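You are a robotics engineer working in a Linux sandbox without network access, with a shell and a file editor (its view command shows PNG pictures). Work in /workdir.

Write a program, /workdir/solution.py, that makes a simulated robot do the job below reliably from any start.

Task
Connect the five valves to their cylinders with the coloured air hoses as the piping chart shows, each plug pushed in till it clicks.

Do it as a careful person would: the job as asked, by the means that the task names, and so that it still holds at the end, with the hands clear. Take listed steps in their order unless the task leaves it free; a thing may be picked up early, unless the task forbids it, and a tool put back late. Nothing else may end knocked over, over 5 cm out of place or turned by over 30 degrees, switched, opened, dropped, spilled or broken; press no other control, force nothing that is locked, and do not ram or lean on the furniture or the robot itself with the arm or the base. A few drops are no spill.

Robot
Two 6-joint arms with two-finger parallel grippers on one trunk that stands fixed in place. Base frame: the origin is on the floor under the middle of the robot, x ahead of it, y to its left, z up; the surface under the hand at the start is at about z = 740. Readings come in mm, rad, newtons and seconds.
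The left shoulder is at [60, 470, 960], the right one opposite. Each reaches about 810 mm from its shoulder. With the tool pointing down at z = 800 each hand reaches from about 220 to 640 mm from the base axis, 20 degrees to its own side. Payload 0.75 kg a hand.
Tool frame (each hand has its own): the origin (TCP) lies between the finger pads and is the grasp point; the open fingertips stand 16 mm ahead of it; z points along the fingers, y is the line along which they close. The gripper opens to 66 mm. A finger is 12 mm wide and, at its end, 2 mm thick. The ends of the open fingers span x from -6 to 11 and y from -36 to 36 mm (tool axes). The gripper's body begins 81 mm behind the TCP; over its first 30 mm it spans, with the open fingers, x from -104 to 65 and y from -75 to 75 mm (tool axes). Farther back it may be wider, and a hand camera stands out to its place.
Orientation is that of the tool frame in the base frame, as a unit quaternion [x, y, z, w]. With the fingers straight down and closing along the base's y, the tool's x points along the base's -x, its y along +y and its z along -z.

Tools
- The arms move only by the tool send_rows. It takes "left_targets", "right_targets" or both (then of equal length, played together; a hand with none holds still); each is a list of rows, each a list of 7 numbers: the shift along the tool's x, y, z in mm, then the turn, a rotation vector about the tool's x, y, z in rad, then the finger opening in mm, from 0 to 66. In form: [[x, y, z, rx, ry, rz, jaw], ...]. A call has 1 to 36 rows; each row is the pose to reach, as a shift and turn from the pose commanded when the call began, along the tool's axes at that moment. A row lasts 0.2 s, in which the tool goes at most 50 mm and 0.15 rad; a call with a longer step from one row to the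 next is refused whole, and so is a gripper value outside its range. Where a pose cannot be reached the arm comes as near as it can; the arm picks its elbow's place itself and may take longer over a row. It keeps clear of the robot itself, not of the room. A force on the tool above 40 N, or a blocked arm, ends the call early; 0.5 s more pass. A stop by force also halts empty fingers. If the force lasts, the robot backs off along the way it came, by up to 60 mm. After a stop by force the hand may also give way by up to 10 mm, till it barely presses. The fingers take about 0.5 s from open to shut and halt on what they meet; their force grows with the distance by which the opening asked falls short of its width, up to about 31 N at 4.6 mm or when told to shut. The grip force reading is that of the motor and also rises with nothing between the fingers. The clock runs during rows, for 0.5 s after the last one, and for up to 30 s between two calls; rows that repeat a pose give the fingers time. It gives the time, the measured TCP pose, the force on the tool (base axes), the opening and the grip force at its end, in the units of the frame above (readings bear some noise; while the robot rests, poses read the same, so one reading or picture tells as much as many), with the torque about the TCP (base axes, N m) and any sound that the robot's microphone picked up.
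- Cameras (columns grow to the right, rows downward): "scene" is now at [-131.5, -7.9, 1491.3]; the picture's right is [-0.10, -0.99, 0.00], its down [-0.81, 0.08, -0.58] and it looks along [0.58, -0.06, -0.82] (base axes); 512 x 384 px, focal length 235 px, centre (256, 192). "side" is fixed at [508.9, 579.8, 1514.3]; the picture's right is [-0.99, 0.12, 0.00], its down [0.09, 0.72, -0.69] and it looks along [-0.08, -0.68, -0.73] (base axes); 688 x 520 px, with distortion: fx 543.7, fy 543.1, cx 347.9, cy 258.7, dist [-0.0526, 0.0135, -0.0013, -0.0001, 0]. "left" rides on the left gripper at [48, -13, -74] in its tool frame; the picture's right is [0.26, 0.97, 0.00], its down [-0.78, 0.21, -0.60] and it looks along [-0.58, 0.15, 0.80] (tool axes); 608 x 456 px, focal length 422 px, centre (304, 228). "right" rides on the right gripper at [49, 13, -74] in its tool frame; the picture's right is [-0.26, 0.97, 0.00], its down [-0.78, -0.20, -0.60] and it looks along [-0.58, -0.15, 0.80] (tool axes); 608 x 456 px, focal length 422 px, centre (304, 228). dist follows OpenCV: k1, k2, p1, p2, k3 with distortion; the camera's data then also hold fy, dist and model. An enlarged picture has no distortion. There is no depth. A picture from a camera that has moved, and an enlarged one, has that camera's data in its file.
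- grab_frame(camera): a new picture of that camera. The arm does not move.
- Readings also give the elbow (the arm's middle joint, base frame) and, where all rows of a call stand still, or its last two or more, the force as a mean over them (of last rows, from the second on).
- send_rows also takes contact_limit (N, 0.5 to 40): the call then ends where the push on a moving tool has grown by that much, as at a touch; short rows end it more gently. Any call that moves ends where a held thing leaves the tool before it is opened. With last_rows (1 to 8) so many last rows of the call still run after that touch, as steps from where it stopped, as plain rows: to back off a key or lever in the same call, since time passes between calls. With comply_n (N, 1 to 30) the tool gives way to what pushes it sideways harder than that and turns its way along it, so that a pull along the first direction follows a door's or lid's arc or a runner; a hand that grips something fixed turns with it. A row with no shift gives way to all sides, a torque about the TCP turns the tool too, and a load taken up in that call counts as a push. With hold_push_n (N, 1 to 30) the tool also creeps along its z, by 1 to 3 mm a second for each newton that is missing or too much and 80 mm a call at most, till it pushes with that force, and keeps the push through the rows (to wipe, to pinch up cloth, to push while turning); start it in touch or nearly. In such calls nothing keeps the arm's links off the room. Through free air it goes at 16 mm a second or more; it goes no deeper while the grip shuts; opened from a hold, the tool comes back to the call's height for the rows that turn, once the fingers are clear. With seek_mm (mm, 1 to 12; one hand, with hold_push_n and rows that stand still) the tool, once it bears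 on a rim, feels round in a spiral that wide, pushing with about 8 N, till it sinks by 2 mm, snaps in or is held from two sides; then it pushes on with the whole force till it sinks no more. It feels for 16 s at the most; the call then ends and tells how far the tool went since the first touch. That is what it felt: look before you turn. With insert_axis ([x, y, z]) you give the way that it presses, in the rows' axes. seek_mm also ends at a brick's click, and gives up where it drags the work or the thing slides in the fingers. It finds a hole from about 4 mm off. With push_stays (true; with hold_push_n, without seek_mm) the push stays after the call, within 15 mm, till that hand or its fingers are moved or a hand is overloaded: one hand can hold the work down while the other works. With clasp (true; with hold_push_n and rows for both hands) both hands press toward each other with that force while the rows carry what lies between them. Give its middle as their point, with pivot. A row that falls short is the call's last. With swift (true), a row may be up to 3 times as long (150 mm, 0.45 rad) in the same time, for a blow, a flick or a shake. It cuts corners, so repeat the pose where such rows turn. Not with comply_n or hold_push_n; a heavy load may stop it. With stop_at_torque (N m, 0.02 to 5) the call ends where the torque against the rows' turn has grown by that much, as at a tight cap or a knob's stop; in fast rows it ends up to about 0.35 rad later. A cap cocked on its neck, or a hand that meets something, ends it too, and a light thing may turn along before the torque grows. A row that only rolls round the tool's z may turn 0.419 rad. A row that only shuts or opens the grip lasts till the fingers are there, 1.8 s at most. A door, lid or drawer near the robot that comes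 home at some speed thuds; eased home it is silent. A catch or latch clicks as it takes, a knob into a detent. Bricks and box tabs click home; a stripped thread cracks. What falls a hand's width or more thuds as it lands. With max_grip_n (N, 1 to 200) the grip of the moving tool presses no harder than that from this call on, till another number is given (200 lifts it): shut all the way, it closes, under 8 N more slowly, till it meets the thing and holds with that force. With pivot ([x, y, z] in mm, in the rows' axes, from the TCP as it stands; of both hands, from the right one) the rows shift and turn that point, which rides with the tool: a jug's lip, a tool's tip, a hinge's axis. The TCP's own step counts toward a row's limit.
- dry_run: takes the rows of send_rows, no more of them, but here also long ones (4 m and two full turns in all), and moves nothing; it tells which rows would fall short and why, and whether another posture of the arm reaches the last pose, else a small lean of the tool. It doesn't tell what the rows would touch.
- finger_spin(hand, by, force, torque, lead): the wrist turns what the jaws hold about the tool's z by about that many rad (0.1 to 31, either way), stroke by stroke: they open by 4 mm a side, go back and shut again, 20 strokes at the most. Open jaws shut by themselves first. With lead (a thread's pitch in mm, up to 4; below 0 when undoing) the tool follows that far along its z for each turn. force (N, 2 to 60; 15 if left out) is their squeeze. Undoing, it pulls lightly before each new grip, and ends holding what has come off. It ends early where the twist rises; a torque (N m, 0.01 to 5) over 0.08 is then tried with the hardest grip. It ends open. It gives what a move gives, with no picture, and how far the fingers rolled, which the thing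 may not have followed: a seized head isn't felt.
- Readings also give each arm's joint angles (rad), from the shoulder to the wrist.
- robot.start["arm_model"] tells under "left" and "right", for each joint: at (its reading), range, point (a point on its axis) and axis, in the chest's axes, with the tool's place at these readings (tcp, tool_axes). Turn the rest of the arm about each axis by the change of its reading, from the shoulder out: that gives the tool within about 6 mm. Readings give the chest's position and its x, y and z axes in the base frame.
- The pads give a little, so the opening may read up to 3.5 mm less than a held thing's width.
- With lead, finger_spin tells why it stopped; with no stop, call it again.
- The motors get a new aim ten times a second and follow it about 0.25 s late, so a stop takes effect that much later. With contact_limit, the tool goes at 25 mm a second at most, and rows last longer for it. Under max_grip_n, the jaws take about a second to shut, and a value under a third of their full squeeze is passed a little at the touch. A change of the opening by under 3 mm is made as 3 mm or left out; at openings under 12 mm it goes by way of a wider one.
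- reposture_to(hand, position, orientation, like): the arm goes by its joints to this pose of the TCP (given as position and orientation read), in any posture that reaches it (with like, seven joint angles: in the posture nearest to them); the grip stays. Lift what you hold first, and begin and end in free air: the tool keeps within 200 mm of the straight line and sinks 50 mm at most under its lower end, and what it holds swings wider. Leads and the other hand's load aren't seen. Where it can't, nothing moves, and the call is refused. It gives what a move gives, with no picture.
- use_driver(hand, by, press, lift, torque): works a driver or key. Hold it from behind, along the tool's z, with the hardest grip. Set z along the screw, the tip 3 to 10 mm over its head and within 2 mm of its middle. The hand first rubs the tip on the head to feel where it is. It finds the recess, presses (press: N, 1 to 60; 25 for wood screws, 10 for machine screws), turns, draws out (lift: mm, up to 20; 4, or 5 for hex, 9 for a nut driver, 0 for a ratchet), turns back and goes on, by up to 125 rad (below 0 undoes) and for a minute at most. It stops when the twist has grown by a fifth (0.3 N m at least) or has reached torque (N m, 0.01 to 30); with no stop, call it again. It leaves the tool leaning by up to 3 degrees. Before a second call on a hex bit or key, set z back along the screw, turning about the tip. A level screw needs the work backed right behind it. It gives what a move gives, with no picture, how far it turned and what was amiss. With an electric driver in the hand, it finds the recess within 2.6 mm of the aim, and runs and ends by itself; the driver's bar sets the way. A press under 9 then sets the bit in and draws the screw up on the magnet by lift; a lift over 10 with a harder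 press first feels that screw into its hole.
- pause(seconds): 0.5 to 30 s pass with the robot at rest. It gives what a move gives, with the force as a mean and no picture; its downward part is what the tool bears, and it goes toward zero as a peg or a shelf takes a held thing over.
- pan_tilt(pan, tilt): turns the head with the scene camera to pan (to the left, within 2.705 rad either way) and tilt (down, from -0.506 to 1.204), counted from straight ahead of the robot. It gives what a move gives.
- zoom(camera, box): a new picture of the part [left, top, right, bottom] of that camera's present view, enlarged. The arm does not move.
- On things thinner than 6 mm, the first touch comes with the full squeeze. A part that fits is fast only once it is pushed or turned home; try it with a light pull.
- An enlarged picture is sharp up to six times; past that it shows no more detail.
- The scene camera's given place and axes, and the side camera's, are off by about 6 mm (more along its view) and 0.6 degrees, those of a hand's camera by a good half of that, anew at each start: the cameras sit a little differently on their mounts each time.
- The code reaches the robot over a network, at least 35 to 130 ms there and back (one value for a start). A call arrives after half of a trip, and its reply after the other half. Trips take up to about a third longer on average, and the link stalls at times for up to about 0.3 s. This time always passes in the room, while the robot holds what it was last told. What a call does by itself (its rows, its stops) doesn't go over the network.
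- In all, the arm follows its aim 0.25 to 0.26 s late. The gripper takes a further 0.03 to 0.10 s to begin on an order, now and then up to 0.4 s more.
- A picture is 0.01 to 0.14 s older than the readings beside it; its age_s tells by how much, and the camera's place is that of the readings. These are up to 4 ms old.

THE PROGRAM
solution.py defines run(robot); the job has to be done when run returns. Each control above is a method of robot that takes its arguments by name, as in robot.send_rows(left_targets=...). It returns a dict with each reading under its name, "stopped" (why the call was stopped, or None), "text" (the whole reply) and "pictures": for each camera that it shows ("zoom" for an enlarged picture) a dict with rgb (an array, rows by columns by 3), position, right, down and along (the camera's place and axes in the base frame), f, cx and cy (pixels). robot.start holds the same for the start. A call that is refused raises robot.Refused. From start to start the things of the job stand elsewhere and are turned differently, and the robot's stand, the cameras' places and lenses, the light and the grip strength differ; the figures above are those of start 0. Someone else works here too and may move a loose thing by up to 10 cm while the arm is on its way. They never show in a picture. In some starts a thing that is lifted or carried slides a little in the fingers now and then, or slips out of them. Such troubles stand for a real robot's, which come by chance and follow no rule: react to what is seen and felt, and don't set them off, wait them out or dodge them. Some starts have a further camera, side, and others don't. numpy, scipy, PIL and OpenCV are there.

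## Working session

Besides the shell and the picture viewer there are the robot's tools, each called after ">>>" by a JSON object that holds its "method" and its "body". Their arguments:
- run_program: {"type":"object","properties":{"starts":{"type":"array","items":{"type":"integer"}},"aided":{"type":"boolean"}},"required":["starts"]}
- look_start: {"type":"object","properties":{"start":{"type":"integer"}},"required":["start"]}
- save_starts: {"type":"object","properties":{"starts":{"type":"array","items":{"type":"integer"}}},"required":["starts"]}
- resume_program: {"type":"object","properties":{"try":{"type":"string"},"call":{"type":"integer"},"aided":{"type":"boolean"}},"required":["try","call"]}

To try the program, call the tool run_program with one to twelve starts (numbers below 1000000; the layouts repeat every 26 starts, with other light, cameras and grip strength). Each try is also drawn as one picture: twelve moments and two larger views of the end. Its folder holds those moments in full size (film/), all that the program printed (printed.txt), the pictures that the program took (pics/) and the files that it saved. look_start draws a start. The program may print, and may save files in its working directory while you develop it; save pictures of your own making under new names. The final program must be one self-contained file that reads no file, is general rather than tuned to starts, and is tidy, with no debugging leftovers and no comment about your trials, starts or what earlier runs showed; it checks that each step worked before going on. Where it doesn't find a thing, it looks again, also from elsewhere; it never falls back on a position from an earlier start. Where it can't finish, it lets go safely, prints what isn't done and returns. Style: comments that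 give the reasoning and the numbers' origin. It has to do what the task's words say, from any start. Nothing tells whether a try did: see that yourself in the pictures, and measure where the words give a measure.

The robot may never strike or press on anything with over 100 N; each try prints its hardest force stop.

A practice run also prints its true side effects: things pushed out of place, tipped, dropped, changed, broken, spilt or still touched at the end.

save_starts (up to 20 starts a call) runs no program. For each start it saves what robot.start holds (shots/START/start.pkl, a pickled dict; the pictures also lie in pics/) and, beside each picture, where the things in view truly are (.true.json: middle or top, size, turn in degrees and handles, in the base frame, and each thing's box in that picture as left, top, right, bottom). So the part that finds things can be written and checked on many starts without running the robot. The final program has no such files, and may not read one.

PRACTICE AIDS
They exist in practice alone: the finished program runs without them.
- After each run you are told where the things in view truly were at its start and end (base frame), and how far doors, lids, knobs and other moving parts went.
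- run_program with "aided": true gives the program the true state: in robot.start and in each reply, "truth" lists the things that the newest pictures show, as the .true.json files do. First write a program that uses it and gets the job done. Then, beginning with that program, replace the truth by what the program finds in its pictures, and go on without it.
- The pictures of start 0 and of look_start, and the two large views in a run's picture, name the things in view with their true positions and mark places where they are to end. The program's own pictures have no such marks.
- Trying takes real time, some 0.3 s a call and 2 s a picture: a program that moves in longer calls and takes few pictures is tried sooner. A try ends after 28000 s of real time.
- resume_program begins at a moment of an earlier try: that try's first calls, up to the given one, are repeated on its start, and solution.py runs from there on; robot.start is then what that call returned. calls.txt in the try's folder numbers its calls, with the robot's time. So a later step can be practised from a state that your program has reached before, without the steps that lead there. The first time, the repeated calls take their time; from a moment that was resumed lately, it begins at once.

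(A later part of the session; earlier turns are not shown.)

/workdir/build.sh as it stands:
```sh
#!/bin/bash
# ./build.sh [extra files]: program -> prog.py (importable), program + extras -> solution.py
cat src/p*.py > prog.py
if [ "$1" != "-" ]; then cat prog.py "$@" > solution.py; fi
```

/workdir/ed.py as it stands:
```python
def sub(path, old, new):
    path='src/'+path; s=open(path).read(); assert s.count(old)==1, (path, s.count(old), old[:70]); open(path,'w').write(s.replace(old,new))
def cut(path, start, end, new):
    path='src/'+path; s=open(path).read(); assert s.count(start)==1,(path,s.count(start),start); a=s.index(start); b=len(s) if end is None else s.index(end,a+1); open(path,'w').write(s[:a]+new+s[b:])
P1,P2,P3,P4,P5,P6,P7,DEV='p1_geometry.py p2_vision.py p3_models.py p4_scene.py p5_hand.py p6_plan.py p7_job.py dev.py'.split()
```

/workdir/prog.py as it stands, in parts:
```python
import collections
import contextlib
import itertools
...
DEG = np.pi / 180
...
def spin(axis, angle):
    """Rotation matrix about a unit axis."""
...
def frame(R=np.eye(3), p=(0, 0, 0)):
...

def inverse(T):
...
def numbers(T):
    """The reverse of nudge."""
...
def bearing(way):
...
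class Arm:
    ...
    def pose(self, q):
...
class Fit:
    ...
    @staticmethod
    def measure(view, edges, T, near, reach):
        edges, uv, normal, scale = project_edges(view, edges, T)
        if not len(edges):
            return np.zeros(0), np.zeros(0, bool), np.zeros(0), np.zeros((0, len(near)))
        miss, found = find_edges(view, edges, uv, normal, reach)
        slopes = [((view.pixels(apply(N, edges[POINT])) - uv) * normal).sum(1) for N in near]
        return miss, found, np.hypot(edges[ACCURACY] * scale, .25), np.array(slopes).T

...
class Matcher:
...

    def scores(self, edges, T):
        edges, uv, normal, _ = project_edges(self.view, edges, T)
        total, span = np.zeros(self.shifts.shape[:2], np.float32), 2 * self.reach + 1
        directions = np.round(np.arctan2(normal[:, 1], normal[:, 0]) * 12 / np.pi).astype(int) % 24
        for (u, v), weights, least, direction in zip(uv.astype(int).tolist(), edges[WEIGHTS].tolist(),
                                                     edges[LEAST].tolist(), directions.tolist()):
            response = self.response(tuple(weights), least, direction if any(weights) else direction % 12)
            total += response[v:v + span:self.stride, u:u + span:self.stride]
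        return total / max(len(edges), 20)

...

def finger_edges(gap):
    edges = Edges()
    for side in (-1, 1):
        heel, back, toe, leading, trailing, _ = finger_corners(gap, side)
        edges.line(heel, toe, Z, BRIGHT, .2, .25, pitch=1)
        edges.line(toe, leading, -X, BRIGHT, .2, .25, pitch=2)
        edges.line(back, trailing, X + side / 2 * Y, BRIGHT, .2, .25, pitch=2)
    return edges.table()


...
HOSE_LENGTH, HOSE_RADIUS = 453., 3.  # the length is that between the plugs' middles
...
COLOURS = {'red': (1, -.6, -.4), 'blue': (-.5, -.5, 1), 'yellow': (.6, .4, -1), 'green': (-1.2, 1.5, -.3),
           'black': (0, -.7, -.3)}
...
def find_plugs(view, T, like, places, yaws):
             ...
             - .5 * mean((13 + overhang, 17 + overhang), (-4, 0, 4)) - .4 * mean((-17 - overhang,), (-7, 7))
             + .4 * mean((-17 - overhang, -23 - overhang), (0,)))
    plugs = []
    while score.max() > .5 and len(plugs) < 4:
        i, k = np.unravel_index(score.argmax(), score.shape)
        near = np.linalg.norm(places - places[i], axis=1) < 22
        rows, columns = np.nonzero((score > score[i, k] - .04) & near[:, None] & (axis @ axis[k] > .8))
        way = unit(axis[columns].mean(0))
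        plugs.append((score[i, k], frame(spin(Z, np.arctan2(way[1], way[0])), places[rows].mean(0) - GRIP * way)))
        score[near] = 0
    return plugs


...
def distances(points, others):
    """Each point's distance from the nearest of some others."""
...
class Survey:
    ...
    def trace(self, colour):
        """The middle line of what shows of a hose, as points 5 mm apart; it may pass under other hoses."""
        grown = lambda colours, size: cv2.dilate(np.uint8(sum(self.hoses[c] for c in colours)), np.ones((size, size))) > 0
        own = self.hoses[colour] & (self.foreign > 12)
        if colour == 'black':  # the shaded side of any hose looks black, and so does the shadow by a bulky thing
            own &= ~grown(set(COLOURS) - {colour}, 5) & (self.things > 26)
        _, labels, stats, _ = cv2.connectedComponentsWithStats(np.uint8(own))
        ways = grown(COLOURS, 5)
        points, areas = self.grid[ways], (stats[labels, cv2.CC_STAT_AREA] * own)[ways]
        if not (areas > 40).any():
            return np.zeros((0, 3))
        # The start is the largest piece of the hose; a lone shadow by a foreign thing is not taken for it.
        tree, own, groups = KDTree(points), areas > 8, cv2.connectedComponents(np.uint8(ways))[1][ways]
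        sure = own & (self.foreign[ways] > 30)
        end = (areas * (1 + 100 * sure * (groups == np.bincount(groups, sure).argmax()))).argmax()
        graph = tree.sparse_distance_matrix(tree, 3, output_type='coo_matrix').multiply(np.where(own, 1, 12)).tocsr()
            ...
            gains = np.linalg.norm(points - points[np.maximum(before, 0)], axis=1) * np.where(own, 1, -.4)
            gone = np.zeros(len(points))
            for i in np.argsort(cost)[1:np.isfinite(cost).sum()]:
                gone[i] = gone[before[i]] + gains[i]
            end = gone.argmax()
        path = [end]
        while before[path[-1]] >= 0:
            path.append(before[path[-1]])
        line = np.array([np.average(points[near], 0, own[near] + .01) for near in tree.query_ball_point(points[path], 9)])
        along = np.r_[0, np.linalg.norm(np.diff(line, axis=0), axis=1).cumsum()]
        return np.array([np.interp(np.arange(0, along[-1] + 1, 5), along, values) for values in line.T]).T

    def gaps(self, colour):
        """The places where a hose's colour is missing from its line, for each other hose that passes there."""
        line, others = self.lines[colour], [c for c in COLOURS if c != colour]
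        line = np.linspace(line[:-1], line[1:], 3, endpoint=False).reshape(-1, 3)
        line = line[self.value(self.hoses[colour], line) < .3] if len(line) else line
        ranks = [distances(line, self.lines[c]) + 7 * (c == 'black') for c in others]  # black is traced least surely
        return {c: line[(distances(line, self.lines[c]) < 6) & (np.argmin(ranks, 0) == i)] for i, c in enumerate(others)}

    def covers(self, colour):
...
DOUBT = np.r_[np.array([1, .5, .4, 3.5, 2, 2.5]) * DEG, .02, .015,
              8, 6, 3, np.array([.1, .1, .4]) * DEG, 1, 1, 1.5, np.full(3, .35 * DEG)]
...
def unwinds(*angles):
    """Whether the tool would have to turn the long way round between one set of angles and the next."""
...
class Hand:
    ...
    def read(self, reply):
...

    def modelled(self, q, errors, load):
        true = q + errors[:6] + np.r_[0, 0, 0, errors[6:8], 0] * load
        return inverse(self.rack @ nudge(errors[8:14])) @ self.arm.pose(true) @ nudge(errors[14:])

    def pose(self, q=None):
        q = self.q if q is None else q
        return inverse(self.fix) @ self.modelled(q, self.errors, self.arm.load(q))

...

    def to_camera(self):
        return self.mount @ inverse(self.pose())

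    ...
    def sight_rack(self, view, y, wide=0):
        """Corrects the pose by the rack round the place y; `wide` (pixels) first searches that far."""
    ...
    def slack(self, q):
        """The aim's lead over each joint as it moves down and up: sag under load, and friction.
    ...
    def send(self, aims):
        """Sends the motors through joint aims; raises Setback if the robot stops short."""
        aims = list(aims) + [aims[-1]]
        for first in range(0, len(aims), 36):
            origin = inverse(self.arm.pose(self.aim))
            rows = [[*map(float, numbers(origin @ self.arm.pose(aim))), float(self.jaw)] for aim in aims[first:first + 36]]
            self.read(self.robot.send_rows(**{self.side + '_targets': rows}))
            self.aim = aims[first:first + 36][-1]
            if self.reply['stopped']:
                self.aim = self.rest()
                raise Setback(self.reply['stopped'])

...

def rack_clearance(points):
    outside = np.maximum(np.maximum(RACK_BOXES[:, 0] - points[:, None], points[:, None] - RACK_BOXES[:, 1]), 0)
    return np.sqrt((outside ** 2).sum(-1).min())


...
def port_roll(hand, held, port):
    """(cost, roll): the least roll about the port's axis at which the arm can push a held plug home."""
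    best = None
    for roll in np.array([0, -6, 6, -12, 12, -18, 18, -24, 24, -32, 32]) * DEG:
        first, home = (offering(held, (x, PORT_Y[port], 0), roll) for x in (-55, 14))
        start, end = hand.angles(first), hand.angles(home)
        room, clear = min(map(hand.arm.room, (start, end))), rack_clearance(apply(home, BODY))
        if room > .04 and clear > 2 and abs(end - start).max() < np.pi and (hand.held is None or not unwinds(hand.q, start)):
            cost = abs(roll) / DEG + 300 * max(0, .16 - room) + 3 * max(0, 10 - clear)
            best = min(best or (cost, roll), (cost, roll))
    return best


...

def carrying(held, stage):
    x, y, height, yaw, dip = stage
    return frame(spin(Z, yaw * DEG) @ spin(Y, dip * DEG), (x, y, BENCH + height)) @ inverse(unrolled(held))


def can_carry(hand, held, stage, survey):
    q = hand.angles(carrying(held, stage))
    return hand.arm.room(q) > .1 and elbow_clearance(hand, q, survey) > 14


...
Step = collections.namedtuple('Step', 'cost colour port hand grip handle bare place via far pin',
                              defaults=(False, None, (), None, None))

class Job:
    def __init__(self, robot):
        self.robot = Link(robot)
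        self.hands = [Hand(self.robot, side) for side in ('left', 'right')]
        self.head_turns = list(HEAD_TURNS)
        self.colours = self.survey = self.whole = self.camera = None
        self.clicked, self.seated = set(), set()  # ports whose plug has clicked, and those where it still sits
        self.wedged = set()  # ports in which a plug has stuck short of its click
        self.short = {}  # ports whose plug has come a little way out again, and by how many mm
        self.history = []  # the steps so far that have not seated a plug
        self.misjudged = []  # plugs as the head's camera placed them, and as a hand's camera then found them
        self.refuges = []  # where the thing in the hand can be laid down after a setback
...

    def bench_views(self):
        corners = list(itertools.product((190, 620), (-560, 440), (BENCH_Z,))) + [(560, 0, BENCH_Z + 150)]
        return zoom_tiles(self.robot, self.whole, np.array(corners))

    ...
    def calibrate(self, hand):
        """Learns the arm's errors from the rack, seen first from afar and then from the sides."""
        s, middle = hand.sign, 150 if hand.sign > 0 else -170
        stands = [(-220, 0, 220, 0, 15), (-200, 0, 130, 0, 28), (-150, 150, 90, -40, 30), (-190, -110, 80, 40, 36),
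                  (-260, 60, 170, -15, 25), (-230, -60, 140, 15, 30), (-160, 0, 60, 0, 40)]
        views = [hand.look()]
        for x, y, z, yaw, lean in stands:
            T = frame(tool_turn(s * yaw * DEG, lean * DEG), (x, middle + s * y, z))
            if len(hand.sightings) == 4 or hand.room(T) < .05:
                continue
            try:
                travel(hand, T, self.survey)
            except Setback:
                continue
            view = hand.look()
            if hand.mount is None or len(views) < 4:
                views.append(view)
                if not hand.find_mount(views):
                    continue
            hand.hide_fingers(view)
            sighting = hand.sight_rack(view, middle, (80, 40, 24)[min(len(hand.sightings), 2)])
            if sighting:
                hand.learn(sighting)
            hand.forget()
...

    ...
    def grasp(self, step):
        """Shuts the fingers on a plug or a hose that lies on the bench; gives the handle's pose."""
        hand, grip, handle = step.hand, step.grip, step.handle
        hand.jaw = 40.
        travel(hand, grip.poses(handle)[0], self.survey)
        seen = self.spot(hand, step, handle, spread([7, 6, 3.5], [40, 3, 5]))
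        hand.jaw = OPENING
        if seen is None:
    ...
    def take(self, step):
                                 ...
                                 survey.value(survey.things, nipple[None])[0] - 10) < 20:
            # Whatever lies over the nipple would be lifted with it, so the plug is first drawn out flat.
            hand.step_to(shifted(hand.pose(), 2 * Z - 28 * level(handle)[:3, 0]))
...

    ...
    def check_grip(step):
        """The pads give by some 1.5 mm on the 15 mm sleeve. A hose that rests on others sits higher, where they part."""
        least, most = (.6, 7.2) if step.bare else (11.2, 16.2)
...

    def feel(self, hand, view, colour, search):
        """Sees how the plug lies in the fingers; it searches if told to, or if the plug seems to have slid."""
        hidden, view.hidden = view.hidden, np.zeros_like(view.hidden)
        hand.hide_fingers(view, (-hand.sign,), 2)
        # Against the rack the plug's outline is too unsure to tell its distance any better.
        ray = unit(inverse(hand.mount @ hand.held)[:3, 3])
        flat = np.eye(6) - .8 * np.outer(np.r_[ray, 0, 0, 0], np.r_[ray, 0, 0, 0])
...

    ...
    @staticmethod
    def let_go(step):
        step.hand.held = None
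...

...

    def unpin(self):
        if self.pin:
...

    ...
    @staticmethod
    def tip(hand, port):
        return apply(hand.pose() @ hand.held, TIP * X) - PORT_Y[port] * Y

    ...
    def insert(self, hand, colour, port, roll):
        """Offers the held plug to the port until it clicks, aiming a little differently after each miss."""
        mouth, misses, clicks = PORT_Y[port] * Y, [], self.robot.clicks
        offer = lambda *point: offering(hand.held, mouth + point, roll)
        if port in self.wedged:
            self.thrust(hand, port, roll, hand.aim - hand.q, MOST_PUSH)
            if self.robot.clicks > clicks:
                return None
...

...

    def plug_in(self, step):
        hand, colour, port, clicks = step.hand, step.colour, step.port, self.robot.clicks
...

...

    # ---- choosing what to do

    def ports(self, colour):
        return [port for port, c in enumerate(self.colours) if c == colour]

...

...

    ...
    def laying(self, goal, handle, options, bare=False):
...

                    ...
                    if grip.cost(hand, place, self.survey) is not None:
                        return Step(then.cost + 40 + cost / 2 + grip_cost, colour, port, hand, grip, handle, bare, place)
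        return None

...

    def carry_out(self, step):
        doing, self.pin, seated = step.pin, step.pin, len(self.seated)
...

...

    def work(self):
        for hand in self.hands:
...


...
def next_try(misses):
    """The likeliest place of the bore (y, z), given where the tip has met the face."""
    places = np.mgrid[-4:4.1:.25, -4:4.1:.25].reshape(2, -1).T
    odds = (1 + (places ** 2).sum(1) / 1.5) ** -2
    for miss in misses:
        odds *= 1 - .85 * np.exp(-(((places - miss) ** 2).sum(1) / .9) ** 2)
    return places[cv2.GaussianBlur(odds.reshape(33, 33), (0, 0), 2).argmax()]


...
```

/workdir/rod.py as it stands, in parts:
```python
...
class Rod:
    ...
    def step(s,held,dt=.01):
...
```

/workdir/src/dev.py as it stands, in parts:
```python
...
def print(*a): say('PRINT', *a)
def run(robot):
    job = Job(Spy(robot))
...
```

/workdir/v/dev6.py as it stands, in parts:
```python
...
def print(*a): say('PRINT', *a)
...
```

```bash
cd /workdir && python3 - <<'EOF'
from ed import *
sub(P1,'import collections\n','''"""Connects the five valves to their cylinders with the air hoses, as the piping chart shows.

The head camera finds the rack, reads the chart and maps the hoses on the bench. The arms' readings are
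degrees off, and a bore forgives only a millimetre, so each hand first learns its errors from the rack.
The job then goes in steps, with a new look at the bench after each. As a rule a hand takes a plug by its
sleeve, draws the hose up out of the others, lays it toward its port, lines plug and port up in one picture
and pushes until the latch clicks; the other plug then lies ready. A plug that cannot be taken as it lies
is first moved, or drawn out by its hose. At the end every plug is measured, and pressed home if need be.

Lengths are in mm, forces in N, and angles in rad unless marked DEG. A frame or pose is a 4 x 4 matrix.
"""
import collections
''')
sub(P3,"frame(spin(Z, np.arctan2(way[1], way[0])), places","frame(spin(Z, bearing(way)), places")
sub(P4,'''        grown = lambda colours, size: cv2.dilate(np.uint8(sum(self.hoses[c] for c in colours)), np.ones((size, size))) > 0
''','''        grown = lambda colours: cv2.dilate(np.uint8(sum(self.hoses[c] for c in colours)), np.ones((5, 5))) > 0
''')
sub(P4,"grown(set(COLOURS) - {colour}, 5)","grown(set(COLOURS) - {colour})")
sub(P4,"grown(COLOURS, 5)","grown(COLOURS)")
sub(P4,'''        line = np.array([np.average(points[near], 0, own[near] + .01) for near in tree.query_ball_point(points[path], 9)])
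''','''        around = tree.query_ball_point(points[path], 3 * HOSE_RADIUS)
        line = np.array([np.average(points[near], 0, own[near] + .01) for near in around])
''')
sub(P4,'''        return {c: line[(distances(line, self.lines[c]) < 6) & (np.argmin(ranks, 0) == i)] for i, c in enumerate(others)}
''','''        return {c: line[(distances(line, self.lines[c]) < 2 * HOSE_RADIUS) & (np.argmin(ranks, 0) == i)]
                for i, c in enumerate(others)}
''')
sub(P5,'''        for first in range(0, len(aims), 36):
            origin = inverse(self.arm.pose(self.aim))
            rows = [[*map(float, numbers(origin @ self.arm.pose(aim))), float(self.jaw)] for aim in aims[first:first + 36]]
            self.read(self.robot.send_rows(**{self.side + '_targets': rows}))
            self.aim = aims[first:first + 36][-1]
''','''        for first in range(0, len(aims), 36):  # a call takes 36 rows
            origin, batch = inverse(self.arm.pose(self.aim)), aims[first:first + 36]
            rows = [[*map(float, numbers(origin @ self.arm.pose(aim))), float(self.jaw)] for aim in batch]
            self.read(self.robot.send_rows(**{self.side + '_targets': rows}))
            self.aim = batch[-1]
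''')
sub(P6,'''        if room > .04 and clear > 2 and abs(end - start).max() < np.pi and (hand.held is None or not unwinds(hand.q, start)):
''','''        if (room > .04 and clear > 2 and abs(end - start).max() < np.pi
                and (hand.held is None or not unwinds(hand.q, start))):
''')
sub(P7,'''"""The pads give by some 1.5 mm on the 15 mm sleeve. A hose that rests on others sits higher, where they part."""''',
 '''"""The pads give by some 1.5 mm on the 15 mm sleeve. A raised 6 mm hose sits higher up, where they part."""''')
sub(P7,'''                        return Step(then.cost + 40 + cost / 2 + grip_cost, colour, port, hand, grip, handle, bare, place)
''','''                        total = then.cost + 40 + cost / 2 + grip_cost
                        return Step(total, colour, port, hand, grip, handle, bare, place)
''')
sub(P7,'''    # ---- choosing what to do
''','''    # ---- choosing what to do
    # Costs weigh the risks against each other. A degree of roll counts 1, a further step 40, a finger that
    # would land on another hose about 100, and the chance of losing a hose over the bench's edge 200 or more.
''')
EOF
./build.sh - && awk 'length>120 {print FILENAME":"FNR": "$0}' src/p*.py; python3 - <<'EOF'
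import ast,re,collections
src=open('/workdir/prog.py').read();t=ast.parse(src)
names=collections.Counter(re.findall(r'\w+',src))
for n in ast.walk(t):
    if isinstance(n,(ast.FunctionDef,ast.ClassDef)) and names[n.name]<2 and not n.name.startswith('__'): print('unused',n.name)
    if isinstance(n,ast.Name) and isinstance(n.ctx,ast.Store) and names[n.id]<2: print('unused var',n.id)
    if isinstance(n,ast.alias) and names[n.name.split('.')[-1]]<2: print('unused import',n.name)
print([n.name for n in ast.walk(t) if isinstance(n,(ast.FunctionDef,ast.ClassDef)) and not ast.get_docstring(n) and not n.name.startswith('__')])
print(len(src.split('\n')))
EOF
grep -n -i "trial\|\bstarts\?\b\|\bruns\?\b\|practice\|layout\|seen so\|observed" prog.py | grep "#\|\"\"\"" 
```

```text
unused run
unused import numpy
['unit', 'wrap', 'nearest_rotation', 'frame', 'inverse', 'apply', 'shifted', 'bearing', 'heading', 'finger_corners', 'finger_edges', 'box', 'grab', 'zoom', 'gripper_points', 'rack_clearance', 'carrying', 'can_carry', 'Job', 'cheapest', 'run', 'pose', 'pixels', 'margin', 'hide', 'add', 'line', 'table', 'measure', 'scores', 'label', 'flanks', 'mean', 'read', 'modelled', 'pose', 'room', 'look', 'hide_fingers', 'to_camera', 'set_jaw', 'bench_views', 'let_go', 'unpin', 'tip', 'plug_in', 'ports', 'empty_ports', 'carry_out', 'work', 'call', 'misses']
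2264
819:        # The start is the largest piece of the hose; a lone shadow by a foreign thing is not taken for it.
1974:        # From a seated plug the hose runs straight for some 85 mm before it bends.
1999:        """The step that slides a loose hose lengthwise by one plug, to free the other one at the start of `line`."""
```

```bash
cd /workdir && python3 - <<'EOF'
from ed import *
def doc(P,head,text,indent=8):
    sub(P,head+'\n',head+'\n'+' '*indent+'"""'+text+'"""\n')
doc(P7,"    def bench_views(self):","Enlarged pictures of all of the bench that the arms can reach, and of the rack up to its labels.")
doc(P7,"    def let_go(step):","Opens the fingers and lifts them off.")
doc(P7,"    def unpin(self):","The helping hand, if there is one, lets go of the hose that it holds down.")
doc(P7,"    def tip(hand, port):","Where the held plug's tip is, counted from a port's mouth.")
doc(P7,"    def plug_in(self, step):","Brings the plug that has just been lifted to its port; only the latch's click counts as success.")
doc(P7,"    def carry_out(self, step):","Does one step. Whatever comes of it, both hands end empty and parked.")
doc(P7,"    def work(self):","Looks, chooses a step and does it, over and over, so that whatever has moved or slipped is seen.")
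doc(P7,"def run(robot):","Does the job, and prints what is left undone.",4)
sub(P7,"class Job:\n",'class Job:\n    """What is known of the job, and the choice and the doing of its steps."""\n\n')
doc(P5,"    def modelled(self, q, errors, load):","The tool's pose in the rack's frame at some readings, if the arm has these errors (see DOUBT).")
doc(P5,"    def pose(self, q=None):","The tool's pose by the learnt errors, and by the last sighting of the rack on top of them.")
doc(P5,"    def to_camera(self):","Takes points from the rack's frame to that of the hand's camera.")
doc(P6,"def rack_clearance(points):","How near the nearest of some points is to the rack.",4)
doc(P6,"def carrying(held, stage):","The tool's pose that has the held plug at a stage.",4)
doc(P6,"def can_carry(hand, held, stage, survey):","Whether the arm reaches a stage with 0.1 rad to spare and its elbow off the wall.",4)
doc(P3,"def finger_edges(gap):","The outline that both fingers show to the hand's camera.",4)
doc(P2,"    def measure(view, edges, T, near, reach):","For each edge point: its miss, whether it shows, its noise, and its shift at each of the poses `near`.")
doc(P2,"    def scores(self, edges, T):","For each shift, how well the edges show on average, from 0 to 1.")
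sub(P7,'''        stands = [(-220''','''        # The tool's x, y, z, heading and lean: they span the postures of the job, so that every joint turns.
        stands = [(-220''')
sub(P7,'''            sighting = hand.sight_rack(view, middle, (80, 40, 24)''','''            # At first the arm may be 10 degrees off, which is 80 pixels; each sighting halves that.
            sighting = hand.sight_rack(view, middle, (80, 40, 24)''')
sub(P7,'''        """Shuts the fingers on a plug or a hose that lies on the bench; gives the handle's pose."""
''','''        """Shuts the fingers on a plug or a hose that lies on the bench; gives the handle's pose.

        The head camera places it to some 7 mm and 5 degrees, a look from afar to half of that,
        and a last look from just above to about a millimetre.
        """
''')
sub(P7,"        hand.jaw = 40.\n","        hand.jaw = 40.  # wide enough for the camera to see between the fingers\n")
sub(P7,'''        """Offers the held plug to the port until it clicks, aiming a little differently after each miss."""
''','''        """Offers the held plug to the port until it clicks, aiming a little differently after each miss.

        Each offer begins 45 mm back, which is way enough for all joints to take up their slack.
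        Pushed hard on the face, a plug turns in the fingers; so only every third miss gets more than 5 N.
        """
''')
sub(P7,'''    """The likeliest place of the bore (y, z), given where the tip has met the face."""
''','''    """The likeliest place of the bore (y, z), given where the tip has met the face.

    The bore is mostly within a millimetre of where it is seen, and takes a tip from about that far off.
    """
''')
sub(P7,'''        """Sees how the plug lies in the fingers; it searches if told to, or if the plug seems to have slid."""
''','''        """Sees how the plug lies in the fingers; it searches if told to, or if the plug seems to have slid.

        A plug in plain sight meets 0.7 to 0.9 of its outline, and a false fit under 0.4.
        """
''')
sub(P7,'''            # Whatever lies over the nipple would be lifted with it''','''            # Whatever lies over the nipple would be lifted with it''')
EOF
./build.sh - && awk 'length>120 {print FILENAME":"FNR": "$0}' src/p*.py; ./build.sh src/dev.py; python3 -c "import solution"
```

```text
(no output)
```

```bash
cd /workdir && python3 - <<'EOF'
from ed import *
sub(P7,"so only every third miss gets more than 5 N.","so only every third offer gets over 5 N to sink in.")
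EOF
./build.sh src/dev.py; awk 'length>120 {print FILENAME":"FNR": "$0}' src/p*.py; cp -r src old/src_039
```

```text
(no output)
```

>>> {"method": "run_program", "body": {"starts": [260,261,264,267,268,269,271,274,275,276,277,279]}}

```text
start 260: the program ran to its end; ended at 973 s after 671 calls; force stops 0; side effects: none; picture: runs/039_start260/film.png
truly, at the start (base frame, mm): red air hose middle [429.0, -146.0, 745.0]; red hose plug middle [398.0, 79.0, 748.0], turned -173.0 degrees; red hose plug middle [460.0, -370.0, 748.0], turned -173.0 degrees; blue air hose middle [310.0, 13.0, 745.0]; blue hose plug middle [325.0, 239.0, 748.0], turned -5.0 degrees; blue hose plug middle [298.0, -213.0, 748.0], turned 176.0 degrees; yellow air hose middle [503.0, -90.0, 745.0]; yellow hose plug middle [508.0, 136.0, 748.0], turned 179.0 degrees; yellow hose plug middle [498.0, -317.0, 748.0], turned 178.0 degrees; black air hose middle [366.0, -151.0, 745.0]; black hose plug middle [327.0, 72.0, 748.0], turned -173.0 degrees; black hose plug middle [408.0, -373.0, 748.0], turned -171.0 degrees; green air hose middle [472.0, -29.0, 745.0]; green hose plug middle [460.0, 197.0, 748.0], turned -178.0 degrees; green hose plug middle [483.0, -255.0, 748.0], turned -177.0 degrees
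truly, at the end (base frame, mm): red air hose middle [416.0, 134.0, 762.0]; red hose plug middle [531.0, 54.0, 780.0], turned 89.0 degrees; red hose plug middle [531.0, 205.0, 780.0], turned 90.0 degrees; blue air hose middle [421.0, -89.0, 768.0]; blue hose plug middle [531.0, -195.0, 780.0], turned -87.0 degrees; blue hose plug middle [531.0, 12.0, 780.0], turned -91.0 degrees; yellow air hose middle [418.0, 56.0, 761.0]; yellow hose plug middle [531.0, -30.0, 780.0], turned -89.0 degrees; yellow hose plug middle [531.0, 135.0, 780.0], turned -91.0 degrees; black air hose middle [428.0, -195.0, 768.0]; black hose plug middle [532.0, -325.0, 780.0], turned 90.0 degrees; black hose plug middle [531.0, -72.0, 780.0], turned 91.0 degrees; green air hose middle [417.0, -179.0, 761.0]; green hose plug middle [532.0, -260.0, 780.0], turned 90.0 degrees; green hose plug middle [532.0, -114.0, 780.0], turned 93.0 degrees; red tape gun middle [458.0, 428.0, 769.0], turned 5.0 degrees
seated 10 steps 14 cpu 82 real 1189

start 261: the program ran to its end; ended at 915 s after 629 calls; force stops 1, the hardest at 40 N; side effects: none; picture: runs/039_start261/film.png
truly, at the start (base frame, mm): red air hose middle [456.0, 38.0, 745.0]; red hose plug middle [477.0, 263.0, 747.0], turned 174.0 degrees; red hose plug middle [456.0, -189.0, 747.0], turned 4.0 degrees; blue air hose middle [302.0, 13.0, 745.0]; blue hose plug middle [289.0, 239.0, 748.0], turned 3.0 degrees; blue hose plug middle [314.0, -213.0, 748.0], turned -177.0 degrees; yellow air hose middle [487.0, -125.0, 745.0]; yellow hose plug middle [478.0, 101.0, 748.0], turned -178.0 degrees; yellow hose plug middle [497.0, -352.0, 748.0], turned -178.0 degrees; black air hose middle [325.0, -86.0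, 745.0]; black hose plug middle [320.0, 140.0, 748.0], turned -179.0 degrees; black hose plug middle [330.0, -313.0, 748.0], turned -179.0 degrees; green air hose middle [406.0, -149.0, 745.0]; green hose plug middle [366.0, 74.0, 748.0], turned -172.0 degrees; green hose plug middle [454.0, -371.0, 748.0], turned -166.0 degrees; red tape gun middle [459.0, 427.0, 769.0], turned 5.0 degrees
truly, at the end (base frame, mm): red air hose middle [416.0, 132.0, 763.0]; red hose plug middle [531.0, 54.0, 780.0], turned 90.0 degrees; red hose plug middle [531.0, 205.0, 780.0], turned 90.0 degrees; blue air hose middle [421.0, -90.0, 767.0]; blue hose plug middle [531.0, -195.0, 780.0], turned -88.0 degrees; blue hose plug middle [531.0, 12.0, 780.0], turned -91.0 degrees; yellow air hose middle [418.0, 56.0, 761.0]; yellow hose plug middle [531.0, -30.0, 780.0], turned -89.0 degrees; yellow hose plug middle [531.0, 135.0, 780.0], turned -91.0 degrees; black air hose middle [428.0, -195.0, 767.0]; black hose plug middle [531.0, -325.0, 780.0], turned -92.0 degrees; black hose plug middle [531.0, -72.0, 780.0], turned -91.0 degrees; green air hose middle [417.0, -182.0, 761.0]; green hose plug middle [531.0, -260.0, 780.0], turned 90.0 degrees; green hose plug middle [531.0, -114.0, 780.0], turned 91.0 degrees; red tape gun middle [458.0, 428.0, 769.0], turned 5.0 degrees
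seated 10 steps 11 cpu 61 real 1115

start 264: the program ran to its end; ended at 1092 s after 761 calls; force stops 0; side effects: none; picture: runs/039_start264/film.png
truly, at the start (base frame, mm): red air hose middle [431.0, -139.0, 745.0]; red hose plug middle [451.0, 86.0, 748.0], turned 2.0 degrees; red hose plug middle [404.0, -363.0, 748.0], turned -10.0 degrees; blue air hose middle [261.0, -84.0, 745.0]; blue hose plug middle [258.0, 143.0, 748.0], turned 1.0 degrees; blue hose plug middle [263.0, -310.0, 748.0], turned -180.0 degrees; yellow air hose middle [388.0, -5.0, 745.0]; yellow hose plug middle [376.0, 221.0, 748.0], turned -175.0 degrees; yellow hose plug middle [377.0, -231.0, 748.0], turned 168.0 degrees; black air hose middle [302.0, -82.0, 745.0]; black hose plug middle [300.0, 144.0, 748.0], turned -180.0 degrees; black hose plug middle [304.0, -309.0, 748.0], turned -180.0 degrees; green air hose middle [357.0, -84.0, 745.0]; green hose plug middle [347.0, 143.0, 748.0], turned -178.0 degrees; green hose plug middle [366.0, -310.0, 748.0], turned -178.0 degrees; red tape gun middle [409.0, 427.0, 769.0], turned 5.0 degrees
truly, at the end (base frame, mm): red air hose middle [366.0, 128.0, 762.0]; red hose plug middle [481.0, 54.0, 780.0], turned -88.0 degrees; red hose plug middle [482.0, 205.0, 780.0], turned 90.0 degrees; blue air hose middle [371.0, -90.0, 770.0]; blue hose plug middle [481.0, -195.0, 780.0], turned -90.0 degrees; blue hose plug middle [481.0, 12.0, 780.0], turned -90.0 degrees; yellow air hose middle [367.0, 60.0, 768.0]; yellow hose plug middle [481.0, -30.0, 780.0], turned -88.0 degrees; yellow hose plug middle [481.0, 135.0, 780.0], turned -92.0 degrees; black air hose middle [378.0, -194.0, 768.0];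 black hose plug middle [481.0, -325.0, 780.0], turned 90.0 degrees; black hose plug middle [481.0, -72.0, 780.0], turned 92.0 degrees; green air hose middle [367.0, -182.0, 761.0]; green hose plug middle [481.0, -260.0, 780.0], turned 88.0 degrees; green hose plug middle [481.0, -114.0, 780.0], turned -93.0 degrees; red tape gun middle [408.0, 431.0, 769.0], turned 2.0 degrees
seated 10 steps 14 cpu 73 real 1332

start 267: the program ran to its end; ended at 968 s after 685 calls; force stops 0; side effects: none; picture: runs/039_start267/film.png
truly, at the start (base frame, mm): red air hose middle [505.0, -123.0, 746.0]; red hose plug middle [534.0, 99.0, 747.0], turned 168.0 degrees; red hose plug middle [510.0, -349.0, 747.0], turned 2.0 degrees; blue air hose middle [307.0, 45.0, 745.0]; blue hose plug middle [335.0, 270.0, 748.0], turned -7.0 degrees; blue hose plug middle [278.0, -179.0, 748.0], turned 172.0 degrees; yellow air hose middle [497.0, 44.0, 745.0]; yellow hose plug middle [496.0, 270.0, 748.0], turned 179.0 degrees; yellow hose plug middle [482.0, -180.0, 748.0], turned -60.0 degrees; black air hose middle [349.0, 65.0, 745.0]; black hose plug middle [373.0, 290.0, 748.0], turned 156.0 degrees; black hose plug middle [334.0, -161.0, 748.0], turned 175.0 degrees; green air hose middle [373.0, -55.0, 745.0]; green hose plug middle [380.0, 170.0, 748.0], turned 172.0 degrees; green hose plug middle [377.0, -282.0, 748.0], turned -179.0 degrees
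truly, at the end (base frame, mm): red air hose middle [416.0, 134.0, 763.0]; red hose plug middle [531.0, 54.0, 780.0], turned 89.0 degrees; red hose plug middle [531.0, 205.0, 780.0], turned 89.0 degrees; blue air hose middle [421.0, -89.0, 765.0]; blue hose plug middle [531.0, -195.0, 780.0], turned -89.0 degrees; blue hose plug middle [531.0, 12.0, 780.0], turned -90.0 degrees; yellow air hose middle [417.0, 57.0, 761.0]; yellow hose plug middle [531.0, -30.0, 780.0], turned 86.0 degrees; yellow hose plug middle [531.0, 135.0, 780.0], turned 91.0 degrees; black air hose middle [428.0, -196.0, 768.0]; black hose plug middle [531.0, -325.0, 780.0], turned -89.0 degrees; black hose plug middle [531.0, -72.0, 780.0], turned -91.0 degrees; green air hose middle [417.0, -181.0, 761.0]; green hose plug middle [531.0, -260.0, 780.0], turned 90.0 degrees; green hose plug middle [531.0, -114.0, 780.0], turned 91.0 degrees; red tape gun middle [459.0, 427.0, 769.0], turned 5.0 degrees
seated 10 steps 13 cpu 72 real 1208

start 268: the program ran to its end; ended at 1118 s after 801 calls; force stops 0; side effects: none; picture: runs/039_start268/film.png
truly, at the start (base frame, mm): red air hose middle [419.0, -170.0, 745.0]; red hose plug middle [373.0, 52.0, 748.0], turned -169.0 degrees; red hose plug middle [464.0, -392.0, 748.0], turned -169.0 degrees; blue air hose middle [255.0, -90.0, 745.0]; blue hose plug middle [256.0, 137.0, 748.0], turned 0.0 degrees; blue hose plug middle [254.0, -316.0, 748.0], turned 179.0 degrees; yellow air hose middle [464.0, -43.0, 745.0]; yellow hose plug middle [465.0, 184.0, 748.0], turned 179.0 degrees; yellow hose plug middle [463.0, -269.0, 748.0], turned 179.0 degrees; black air hose middle [346.0, -178.0, 747.0]; black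 hose plug middle [280.0, 38.0, 747.0], turned 15.0 degrees; black hose plug middle [408.0, -396.0, 747.0], turned -164.0 degrees; green air hose middle [355.0, -94.0, 745.0]; green hose plug middle [324.0, 127.0, 748.0], turned -161.0 degrees; green hose plug middle [317.0, -312.0, 748.0], turned -20.0 degrees
truly, at the end (base frame, mm): red air hose middle [366.0, 133.0, 763.0]; red hose plug middle [481.0, 54.0, 780.0], turned 89.0 degrees; red hose plug middle [481.0, 205.0, 780.0], turned 89.0 degrees; blue air hose middle [371.0, -89.0, 766.0]; blue hose plug middle [481.0, -195.0, 780.0], turned -88.0 degrees; blue hose plug middle [481.0, 12.0, 780.0], turned -90.0 degrees; yellow air hose middle [367.0, 57.0, 762.0]; yellow hose plug middle [481.0, -30.0, 780.0], turned 90.0 degrees; yellow hose plug middle [481.0, 135.0, 780.0], turned 91.0 degrees; black air hose middle [380.0, -195.0, 760.0]; black hose plug middle [481.0, -325.0, 780.0], turned -88.0 degrees; black hose plug middle [481.0, -72.0, 780.0], turned -91.0 degrees; green air hose middle [367.0, -181.0, 762.0]; green hose plug middle [481.0, -260.0, 780.0], turned 89.0 degrees; green hose plug middle [481.0, -114.0, 780.0], turned 94.0 degrees; red tape gun middle [409.0, 427.0, 769.0], turned 5.0 degrees
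seated 10 steps 15 cpu 84 real 1350

start 269: the program ran to its end; ended at 946 s after 640 calls; force stops 0; side effects: none; picture: runs/039_start269/film.png
truly, at the start (base frame, mm): red air hose middle [377.0, -9.0, 745.0]; red hose plug middle [350.0, 215.0, 747.0], turned -178.0 degrees; red hose plug middle [440.0, -226.0, 747.0], turned 19.0 degrees; blue air hose middle [283.0, -89.0, 745.0]; blue hose plug middle [276.0, 137.0, 748.0], turned 2.0 degrees; blue hose plug middle [291.0, -316.0, 748.0], turned -178.0 degrees; yellow air hose middle [508.0, -53.0, 745.0]; yellow hose plug middle [509.0, 173.0, 748.0], turned 179.0 degrees; yellow hose plug middle [507.0, -280.0, 748.0], turned 179.0 degrees; black air hose middle [388.0, 70.0, 746.0]; black hose plug middle [425.0, 292.0, 748.0], turned -10.0 degrees; black hose plug middle [324.0, -147.0, 747.0], turned 161.0 degrees; green air hose middle [426.0, -69.0, 745.0]; green hose plug middle [382.0, 149.0, 747.0], turned 18.0 degrees; green hose plug middle [398.0, -289.0, 747.0], turned 164.0 degrees
truly, at the end (base frame, mm): red air hose middle [416.0, 134.0, 763.0]; red hose plug middle [531.0, 54.0, 780.0], turned 89.0 degrees; red hose plug middle [531.0, 205.0, 780.0], turned 88.0 degrees; blue air hose middle [421.0, -89.0, 768.0]; blue hose plug middle [531.0, -195.0, 780.0], turned -88.0 degrees; blue hose plug middle [531.0, 12.0, 780.0], turned -92.0 degrees; yellow air hose middle [417.0, 57.0, 761.0]; yellow hose plug middle [531.0, -30.0, 780.0], turned 87.0 degrees; yellow hose plug middle [531.0, 135.0, 780.0], turned 91.0 degrees; black air hose middle [428.0, -200.0, 767.0]; black hose plug middle [531.0, -325.0, 780.0], turned -90.0 degrees; black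 hose plug middle [531.0, -72.0, 780.0], turned -90.0 degrees; green air hose middle [417.0, -182.0, 762.0]; green hose plug middle [531.0, -260.0, 780.0], turned -89.0 degrees; green hose plug middle [531.0, -114.0, 780.0], turned -91.0 degrees; red tape gun middle [459.0, 427.0, 769.0], turned 5.0 degrees
seated 10 steps 11 cpu 67 real 1170

start 271: the program ran to its end; ended at 1027 s after 674 calls; force stops 0; side effects: none; picture: runs/039_start271/film.png
truly, at the start (base frame, mm): red air hose middle [440.0, -194.0, 745.0]; red hose plug middle [415.0, 31.0, 748.0], turned 6.0 degrees; red hose plug middle [478.0, -417.0, 748.0], turned -168.0 degrees; blue air hose middle [295.0, -136.0, 745.0]; blue hose plug middle [301.0, 90.0, 748.0], turned -1.0 degrees; blue hose plug middle [289.0, -363.0, 748.0], turned 178.0 degrees; yellow air hose middle [471.0, -128.0, 746.0]; yellow hose plug middle [498.0, 97.0, 747.0], turned 175.0 degrees; yellow hose plug middle [429.0, -350.0, 748.0], turned -23.0 degrees; black air hose middle [325.0, -5.0, 745.0]; black hose plug middle [328.0, 221.0, 748.0], turned 179.0 degrees; black hose plug middle [323.0, -232.0, 748.0], turned 179.0 degrees; green air hose middle [387.0, -117.0, 745.0]; green hose plug middle [363.0, 108.0, 748.0], turned -177.0 degrees; green hose plug middle [408.0, -343.0, 748.0], turned -177.0 degrees; red tape gun middle [458.0, 427.0, 769.0], turned 5.0 degrees
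truly, at the end (base frame, mm): red air hose middle [416.0, 132.0, 765.0]; red hose plug middle [531.0, 54.0, 780.0], turned -90.0 degrees; red hose plug middle [531.0, 205.0, 780.0], turned -90.0 degrees; blue air hose middle [420.0, -90.0, 768.0]; blue hose plug middle [532.0, -195.0, 780.0], turned -88.0 degrees; blue hose plug middle [531.0, 12.0, 780.0], turned -92.0 degrees; yellow air hose middle [418.0, 56.0, 761.0]; yellow hose plug middle [531.0, -30.0, 780.0], turned -89.0 degrees; yellow hose plug middle [531.0, 135.0, 780.0], turned -91.0 degrees; black air hose middle [428.0, -195.0, 768.0]; black hose plug middle [532.0, -325.0, 780.0], turned 90.0 degrees; black hose plug middle [532.0, -72.0, 780.0], turned 91.0 degrees; green air hose middle [417.0, -182.0, 761.0]; green hose plug middle [532.0, -260.0, 780.0], turned 90.0 degrees; green hose plug middle [532.0, -114.0, 780.0], turned -97.0 degrees; red tape gun middle [458.0, 427.0, 769.0], turned 5.0 degrees
truly, parts that move: brown carton back bottom flap turns from 90 (shut) to 0 (open) degrees: 0 at the start, 0 to 0 on the way, 0 at the end
seated 10 steps 15 cpu 74 real 1208

start 274: the program ran to its end; ended at 930 s after 640 calls; force stops 1, the hardest at 40 N; side effects: none; picture: runs/039_start274/film.png
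truly, at the start (base frame, mm): red air hose middle [414.0, -60.0, 747.0]; red hose plug middle [413.0, 167.0, 747.0], turned 2.0 degrees; red hose plug middle [394.0, -284.0, 754.0], turned 164.0 degrees; blue air hose middle [322.0, 0.0, 745.0]; blue hose plug middle [331.0, 226.0, 748.0], turned -2.0 degrees; blue hose plug middle [312.0, -226.0, 748.0], turned 177.0 degrees; yellow air hose middle [507.0, -32.0, 745.0]; yellow hose plug middle [515.0, 195.0, 748.0], turned 178.0 degrees; yellow hose plug middle [498.0, -258.0, 748.0], turned -1.0 degrees; black air hose middle [462.0, -162.0, 748.0]; black hose plug middle [529.0, 51.0, 747.0], turned -8.0 degrees; black hose plug middle [344.0, -353.0, 749.0], turned 145.0 degrees; green air hose middle [403.0, -155.0, 745.0]; green hose plug middle [363.0, 67.0, 748.0], turned -174.0 degrees; green hose plug middle [452.0, -376.0, 748.0], turned -170.0 degrees
truly, at the end (base frame, mm): red air hose middle [416.0, 133.0, 764.0]; red hose plug middle [531.0, 54.0, 780.0], turned -89.0 degrees; red hose plug middle [531.0, 205.0, 780.0], turned -64.0 degrees; blue air hose middle [421.0, -90.0, 763.0]; blue hose plug middle [531.0, -195.0, 780.0], turned -89.0 degrees; blue hose plug middle [531.0, 12.0, 780.0], turned -90.0 degrees; yellow air hose middle [418.0, 56.0, 761.0]; yellow hose plug middle [531.0, -30.0, 780.0], turned -89.0 degrees; yellow hose plug middle [531.0, 135.0, 780.0], turned -92.0 degrees; black air hose middle [429.0, -198.0, 763.0]; black hose plug middle [531.0, -325.0, 780.0], turned -91.0 degrees; black hose plug middle [531.0, -72.0, 780.0], turned -89.0 degrees; green air hose middle [415.0, -183.0, 767.0]; green hose plug middle [531.0, -260.0, 780.0], turned 91.0 degrees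; green hose plug middle [531.0, -114.0, 780.0], turned 90.0 degrees; red tape gun middle [459.0, 427.0, 769.0], turned 5.0 degrees
seated 10 steps 12 cpu 63 real 1147

start 275: the program ran to its end; ended at 906 s after 616 calls; force stops 0; side effects: none; picture: runs/039_start275/film.png
truly, at the start (base frame, mm): red air hose middle [423.0, 61.0, 745.0]; red hose plug middle [409.0, 288.0, 748.0], turned 4.0 degrees; red hose plug middle [435.0, -165.0, 748.0], turned -177.0 degrees; blue air hose middle [305.0, 32.0, 745.0]; blue hose plug middle [315.0, 258.0, 748.0], turned -2.0 degrees; blue hose plug middle [295.0, -195.0, 748.0], turned 177.0 degrees; yellow air hose middle [457.0, -41.0, 744.0]; yellow hose plug middle [507.0, 177.0, 748.0], turned 159.0 degrees; yellow hose plug middle [441.0, -266.0, 748.0], turned 178.0 degrees; black air hose middle [332.0, -117.0, 745.0]; black hose plug middle [347.0, 109.0, 748.0], turned 176.0 degrees; black hose plug middle [318.0, -343.0, 748.0], turned 176.0 degrees; green air hose middle [459.0, 87.0, 747.0]; green hose plug middle [426.0, 311.0, 747.0], turned -172.0 degrees; green hose plug middle [503.0, -136.0, 747.0], turned 13.0 degrees; red tape gun middle [459.0, 427.0, 769.0], turned 5.0 degrees
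truly, at the end (base frame, mm): red air hose middle [417.0, 135.0, 761.0]; red hose plug middle [531.0, 54.0, 780.0], turned -89.0 degrees; red hose plug middle [531.0, 205.0, 780.0], turned 92.0 degrees; blue air hose middle [421.0, -89.0, 768.0]; blue hose plug middle [531.0, -195.0, 780.0], turned -90.0 degrees; blue hose plug middle [531.0, 12.0, 780.0], turned -92.0 degrees; yellow air hose middle [417.0, 58.0, 763.0]; yellow hose plug middle [531.0, -30.0, 780.0], turned 87.0 degrees; yellow hose plug middle [531.0, 135.0, 780.0], turned 92.0 degrees; black air hose middle [428.0, -196.0, 767.0]; black hose plug middle [531.0, -325.0, 780.0], turned -89.0 degrees; black hose plug middle [531.0, -72.0, 780.0], turned -91.0 degrees; green air hose middle [416.0, -185.0, 761.0]; green hose plug middle [531.0, -260.0, 780.0], turned 90.0 degrees; green hose plug middle [531.0, -114.0, 780.0], turned 90.0 degrees; red tape gun middle [459.0, 427.0, 769.0], turned 5.0 degrees
seated 10 steps 11 cpu 58 real 1094

start 276: the program ran to its end; ended at 939 s after 657 calls; force stops 0; side effects: none; picture: runs/039_start276/film.png
truly, at the start (base frame, mm): red air hose middle [454.0, -60.0, 745.0]; red hose plug middle [457.0, 166.0, 748.0], turned 179.0 degrees; red hose plug middle [452.0, -287.0, 748.0], turned 179.0 degrees; blue air hose middle [248.0, -163.0, 745.0]; blue hose plug middle [234.0, 63.0, 748.0], turned 4.0 degrees; blue hose plug middle [262.0, -389.0, 748.0], turned -177.0 degrees; yellow air hose middle [422.0, -141.0, 745.0]; yellow hose plug middle [401.0, 85.0, 748.0], turned -175.0 degrees; yellow hose plug middle [443.0, -366.0, 748.0], turned -175.0 degrees; black air hose middle [296.0, -94.0, 745.0]; black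 hose plug middle [290.0, 132.0, 748.0], turned -179.0 degrees; black hose plug middle [300.0, -321.0, 748.0], turned -179.0 degrees; green air hose middle [335.0, -150.0, 745.0]; green hose plug middle [328.0, 76.0, 748.0], turned -179.0 degrees; green hose plug middle [342.0, -377.0, 748.0], turned -179.0 degrees
truly, at the end (base frame, mm): red air hose middle [366.0, 80.0, 762.0]; red hose plug middle [481.0, 4.0, 780.0], turned 90.0 degrees; red hose plug middle [481.0, 155.0, 780.0], turned 90.0 degrees; blue air hose middle [371.0, -138.0, 769.0]; blue hose plug middle [481.0, -245.0, 780.0], turned -86.0 degrees; blue hose plug middle [481.0, -38.0, 780.0], turned -92.0 degrees; yellow air hose middle [367.0, 8.0, 766.0]; yellow hose plug middle [481.0, -80.0, 780.0], turned 85.0 degrees; yellow hose plug middle [481.0, 85.0, 780.0], turned 91.0 degrees; black air hose middle [378.0, -245.0, 768.0]; black hose plug middle [481.0, -375.0, 780.0], turned 90.0 degrees; black hose plug middle [481.0, -122.0, 780.0], turned 90.0 degrees; green air hose middle [367.0, -232.0, 761.0]; green hose plug middle [481.0, -310.0, 780.0], turned 90.0 degrees; green hose plug middle [481.0, -164.0, 780.0], turned 93.0 degrees; red tape gun middle [409.0, 377.0, 769.0], turned 5.0 degrees
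seated 10 steps 12 cpu 78 real 1165

start 277: the program ran to its end; ended at 1024 s after 723 calls; force stops 0; side effects: none; picture: runs/039_start277/film.png
truly, at the start (base frame, mm): red air hose middle [408.0, -132.0, 747.0]; red hose plug middle [402.0, 95.0, 747.0], turned -174.0 degrees; red hose plug middle [394.0, -358.0, 747.0], turned -8.0 degrees; blue air hose middle [287.0, -74.0, 745.0]; blue hose plug middle [275.0, 152.0, 748.0], turned 3.0 degrees; blue hose plug middle [299.0, -301.0, 748.0], turned -177.0 degrees; yellow air hose middle [498.0, -98.0, 745.0]; yellow hose plug middle [516.0, 128.0, 747.0], turned 174.0 degrees; yellow hose plug middle [500.0, -325.0, 747.0], turned 3.0 degrees; black air hose middle [317.0, -14.0, 745.0]; black hose plug middle [306.0, 213.0, 748.0], turned -178.0 degrees; black hose plug middle [327.0, -240.0, 748.0], turned -178.0 degrees; green air hose middle [443.0, -171.0, 745.0]; green hose plug middle [383.0, 47.0, 748.0], turned -167.0 degrees; green hose plug middle [495.0, -390.0, 748.0], turned -173.0 degrees; red tape gun middle [459.0, 427.0, 769.0], turned 5.0 degrees
truly, at the end (base frame, mm): red air hose middle [416.0, 133.0, 762.0]; red hose plug middle [531.0, 54.0, 780.0], turned -85.0 degrees; red hose plug middle [531.0, 205.0, 780.0], turned 91.0 degrees; blue air hose middle [420.0, -88.0, 769.0]; blue hose plug middle [531.0, -195.0, 780.0], turned 89.0 degrees; yellow air hose middle [417.0, 56.0, 761.0]; yellow hose plug middle [531.0, -30.0, 780.0], turned 89.0 degrees; yellow hose plug middle [531.0, 135.0, 780.0], turned 93.0 degrees; black air hose middle [427.0, -195.0, 769.0]; black hose plug middle [531.0, -325.0, 780.0], turned 90.0 degrees; black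 hose plug middle [531.0, -72.0, 780.0], turned 92.0 degrees; green air hose middle [416.0, -184.0, 761.0]; green hose plug middle [531.0, -260.0, 780.0], turned 90.0 degrees; green hose plug middle [531.0, -114.0, 780.0], turned 90.0 degrees; red tape gun middle [459.0, 427.0, 769.0], turned 5.0 degrees; brown carton back bottom flap middle [344.0, 660.0, 751.0], turned to 0.0 degrees (shut 90.0, open 0.0)
truly, parts that move: brown carton back bottom flap turns from 90 (shut) to 0 (open) degrees: 0 at the start, 0 to 0 on the way, 0 at the end
seated 10 steps 14 cpu 76 real 1243

start 279: the program ran to its end; ended at 895 s after 615 calls; force stops 0; side effects: none; picture: runs/039_start279/film.png
truly, at the start (base frame, mm): red air hose middle [396.0, -140.0, 745.0]; red hose plug middle [416.0, 86.0, 747.0], turned -2.0 degrees; red hose plug middle [369.0, -365.0, 747.0], turned 175.0 degrees; blue air hose middle [293.0, -64.0, 745.0]; blue hose plug middle [278.0, 162.0, 747.0], turned 2.0 degrees; blue hose plug middle [321.0, -289.0, 747.0], turned -164.0 degrees; yellow air hose middle [507.0, 74.0, 745.0]; yellow hose plug middle [503.0, 300.0, 747.0], turned 6.0 degrees; yellow hose plug middle [487.0, -152.0, 747.0], turned 173.0 degrees; black air hose middle [317.0, -130.0, 745.0]; black hose plug middle [351.0, 93.0, 748.0], turned 160.0 degrees; black hose plug middle [278.0, -353.0, 748.0], turned 166.0 degrees; green air hose middle [354.0, 52.0, 747.0]; green hose plug middle [384.0, 274.0, 747.0], turned 0.0 degrees; green hose plug middle [261.0, -148.0, 747.0], turned 148.0 degrees
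truly, at the end (base frame, mm): red air hose middle [416.0, 133.0, 763.0]; red hose plug middle [531.0, 54.0, 780.0], turned -89.0 degrees; red hose plug middle [531.0, 205.0, 780.0], turned 92.0 degrees; blue air hose middle [421.0, -89.0, 765.0]; blue hose plug middle [531.0, -195.0, 780.0], turned -88.0 degrees; blue hose plug middle [531.0, 12.0, 780.0], turned -91.0 degrees; yellow air hose middle [418.0, 56.0, 761.0]; yellow hose plug middle [531.0, -30.0, 780.0], turned -89.0 degrees; yellow hose plug middle [531.0, 135.0, 780.0], turned -92.0 degrees; black air hose middle [428.0, -194.0, 770.0]; black hose plug middle [531.0, -325.0, 780.0], turned 89.0 degrees; black hose plug middle [531.0, -72.0, 780.0], turned 91.0 degrees; green air hose middle [417.0, -181.0, 761.0]; green hose plug middle [531.0, -260.0, 780.0], turned -89.0 degrees; green hose plug middle [531.0, -114.0, 780.0], turned -90.0 degrees; red tape gun middle [459.0, 427.0, 769.0], turned 5.0 degrees
seated 10 steps 13 cpu 71 real 1114
```

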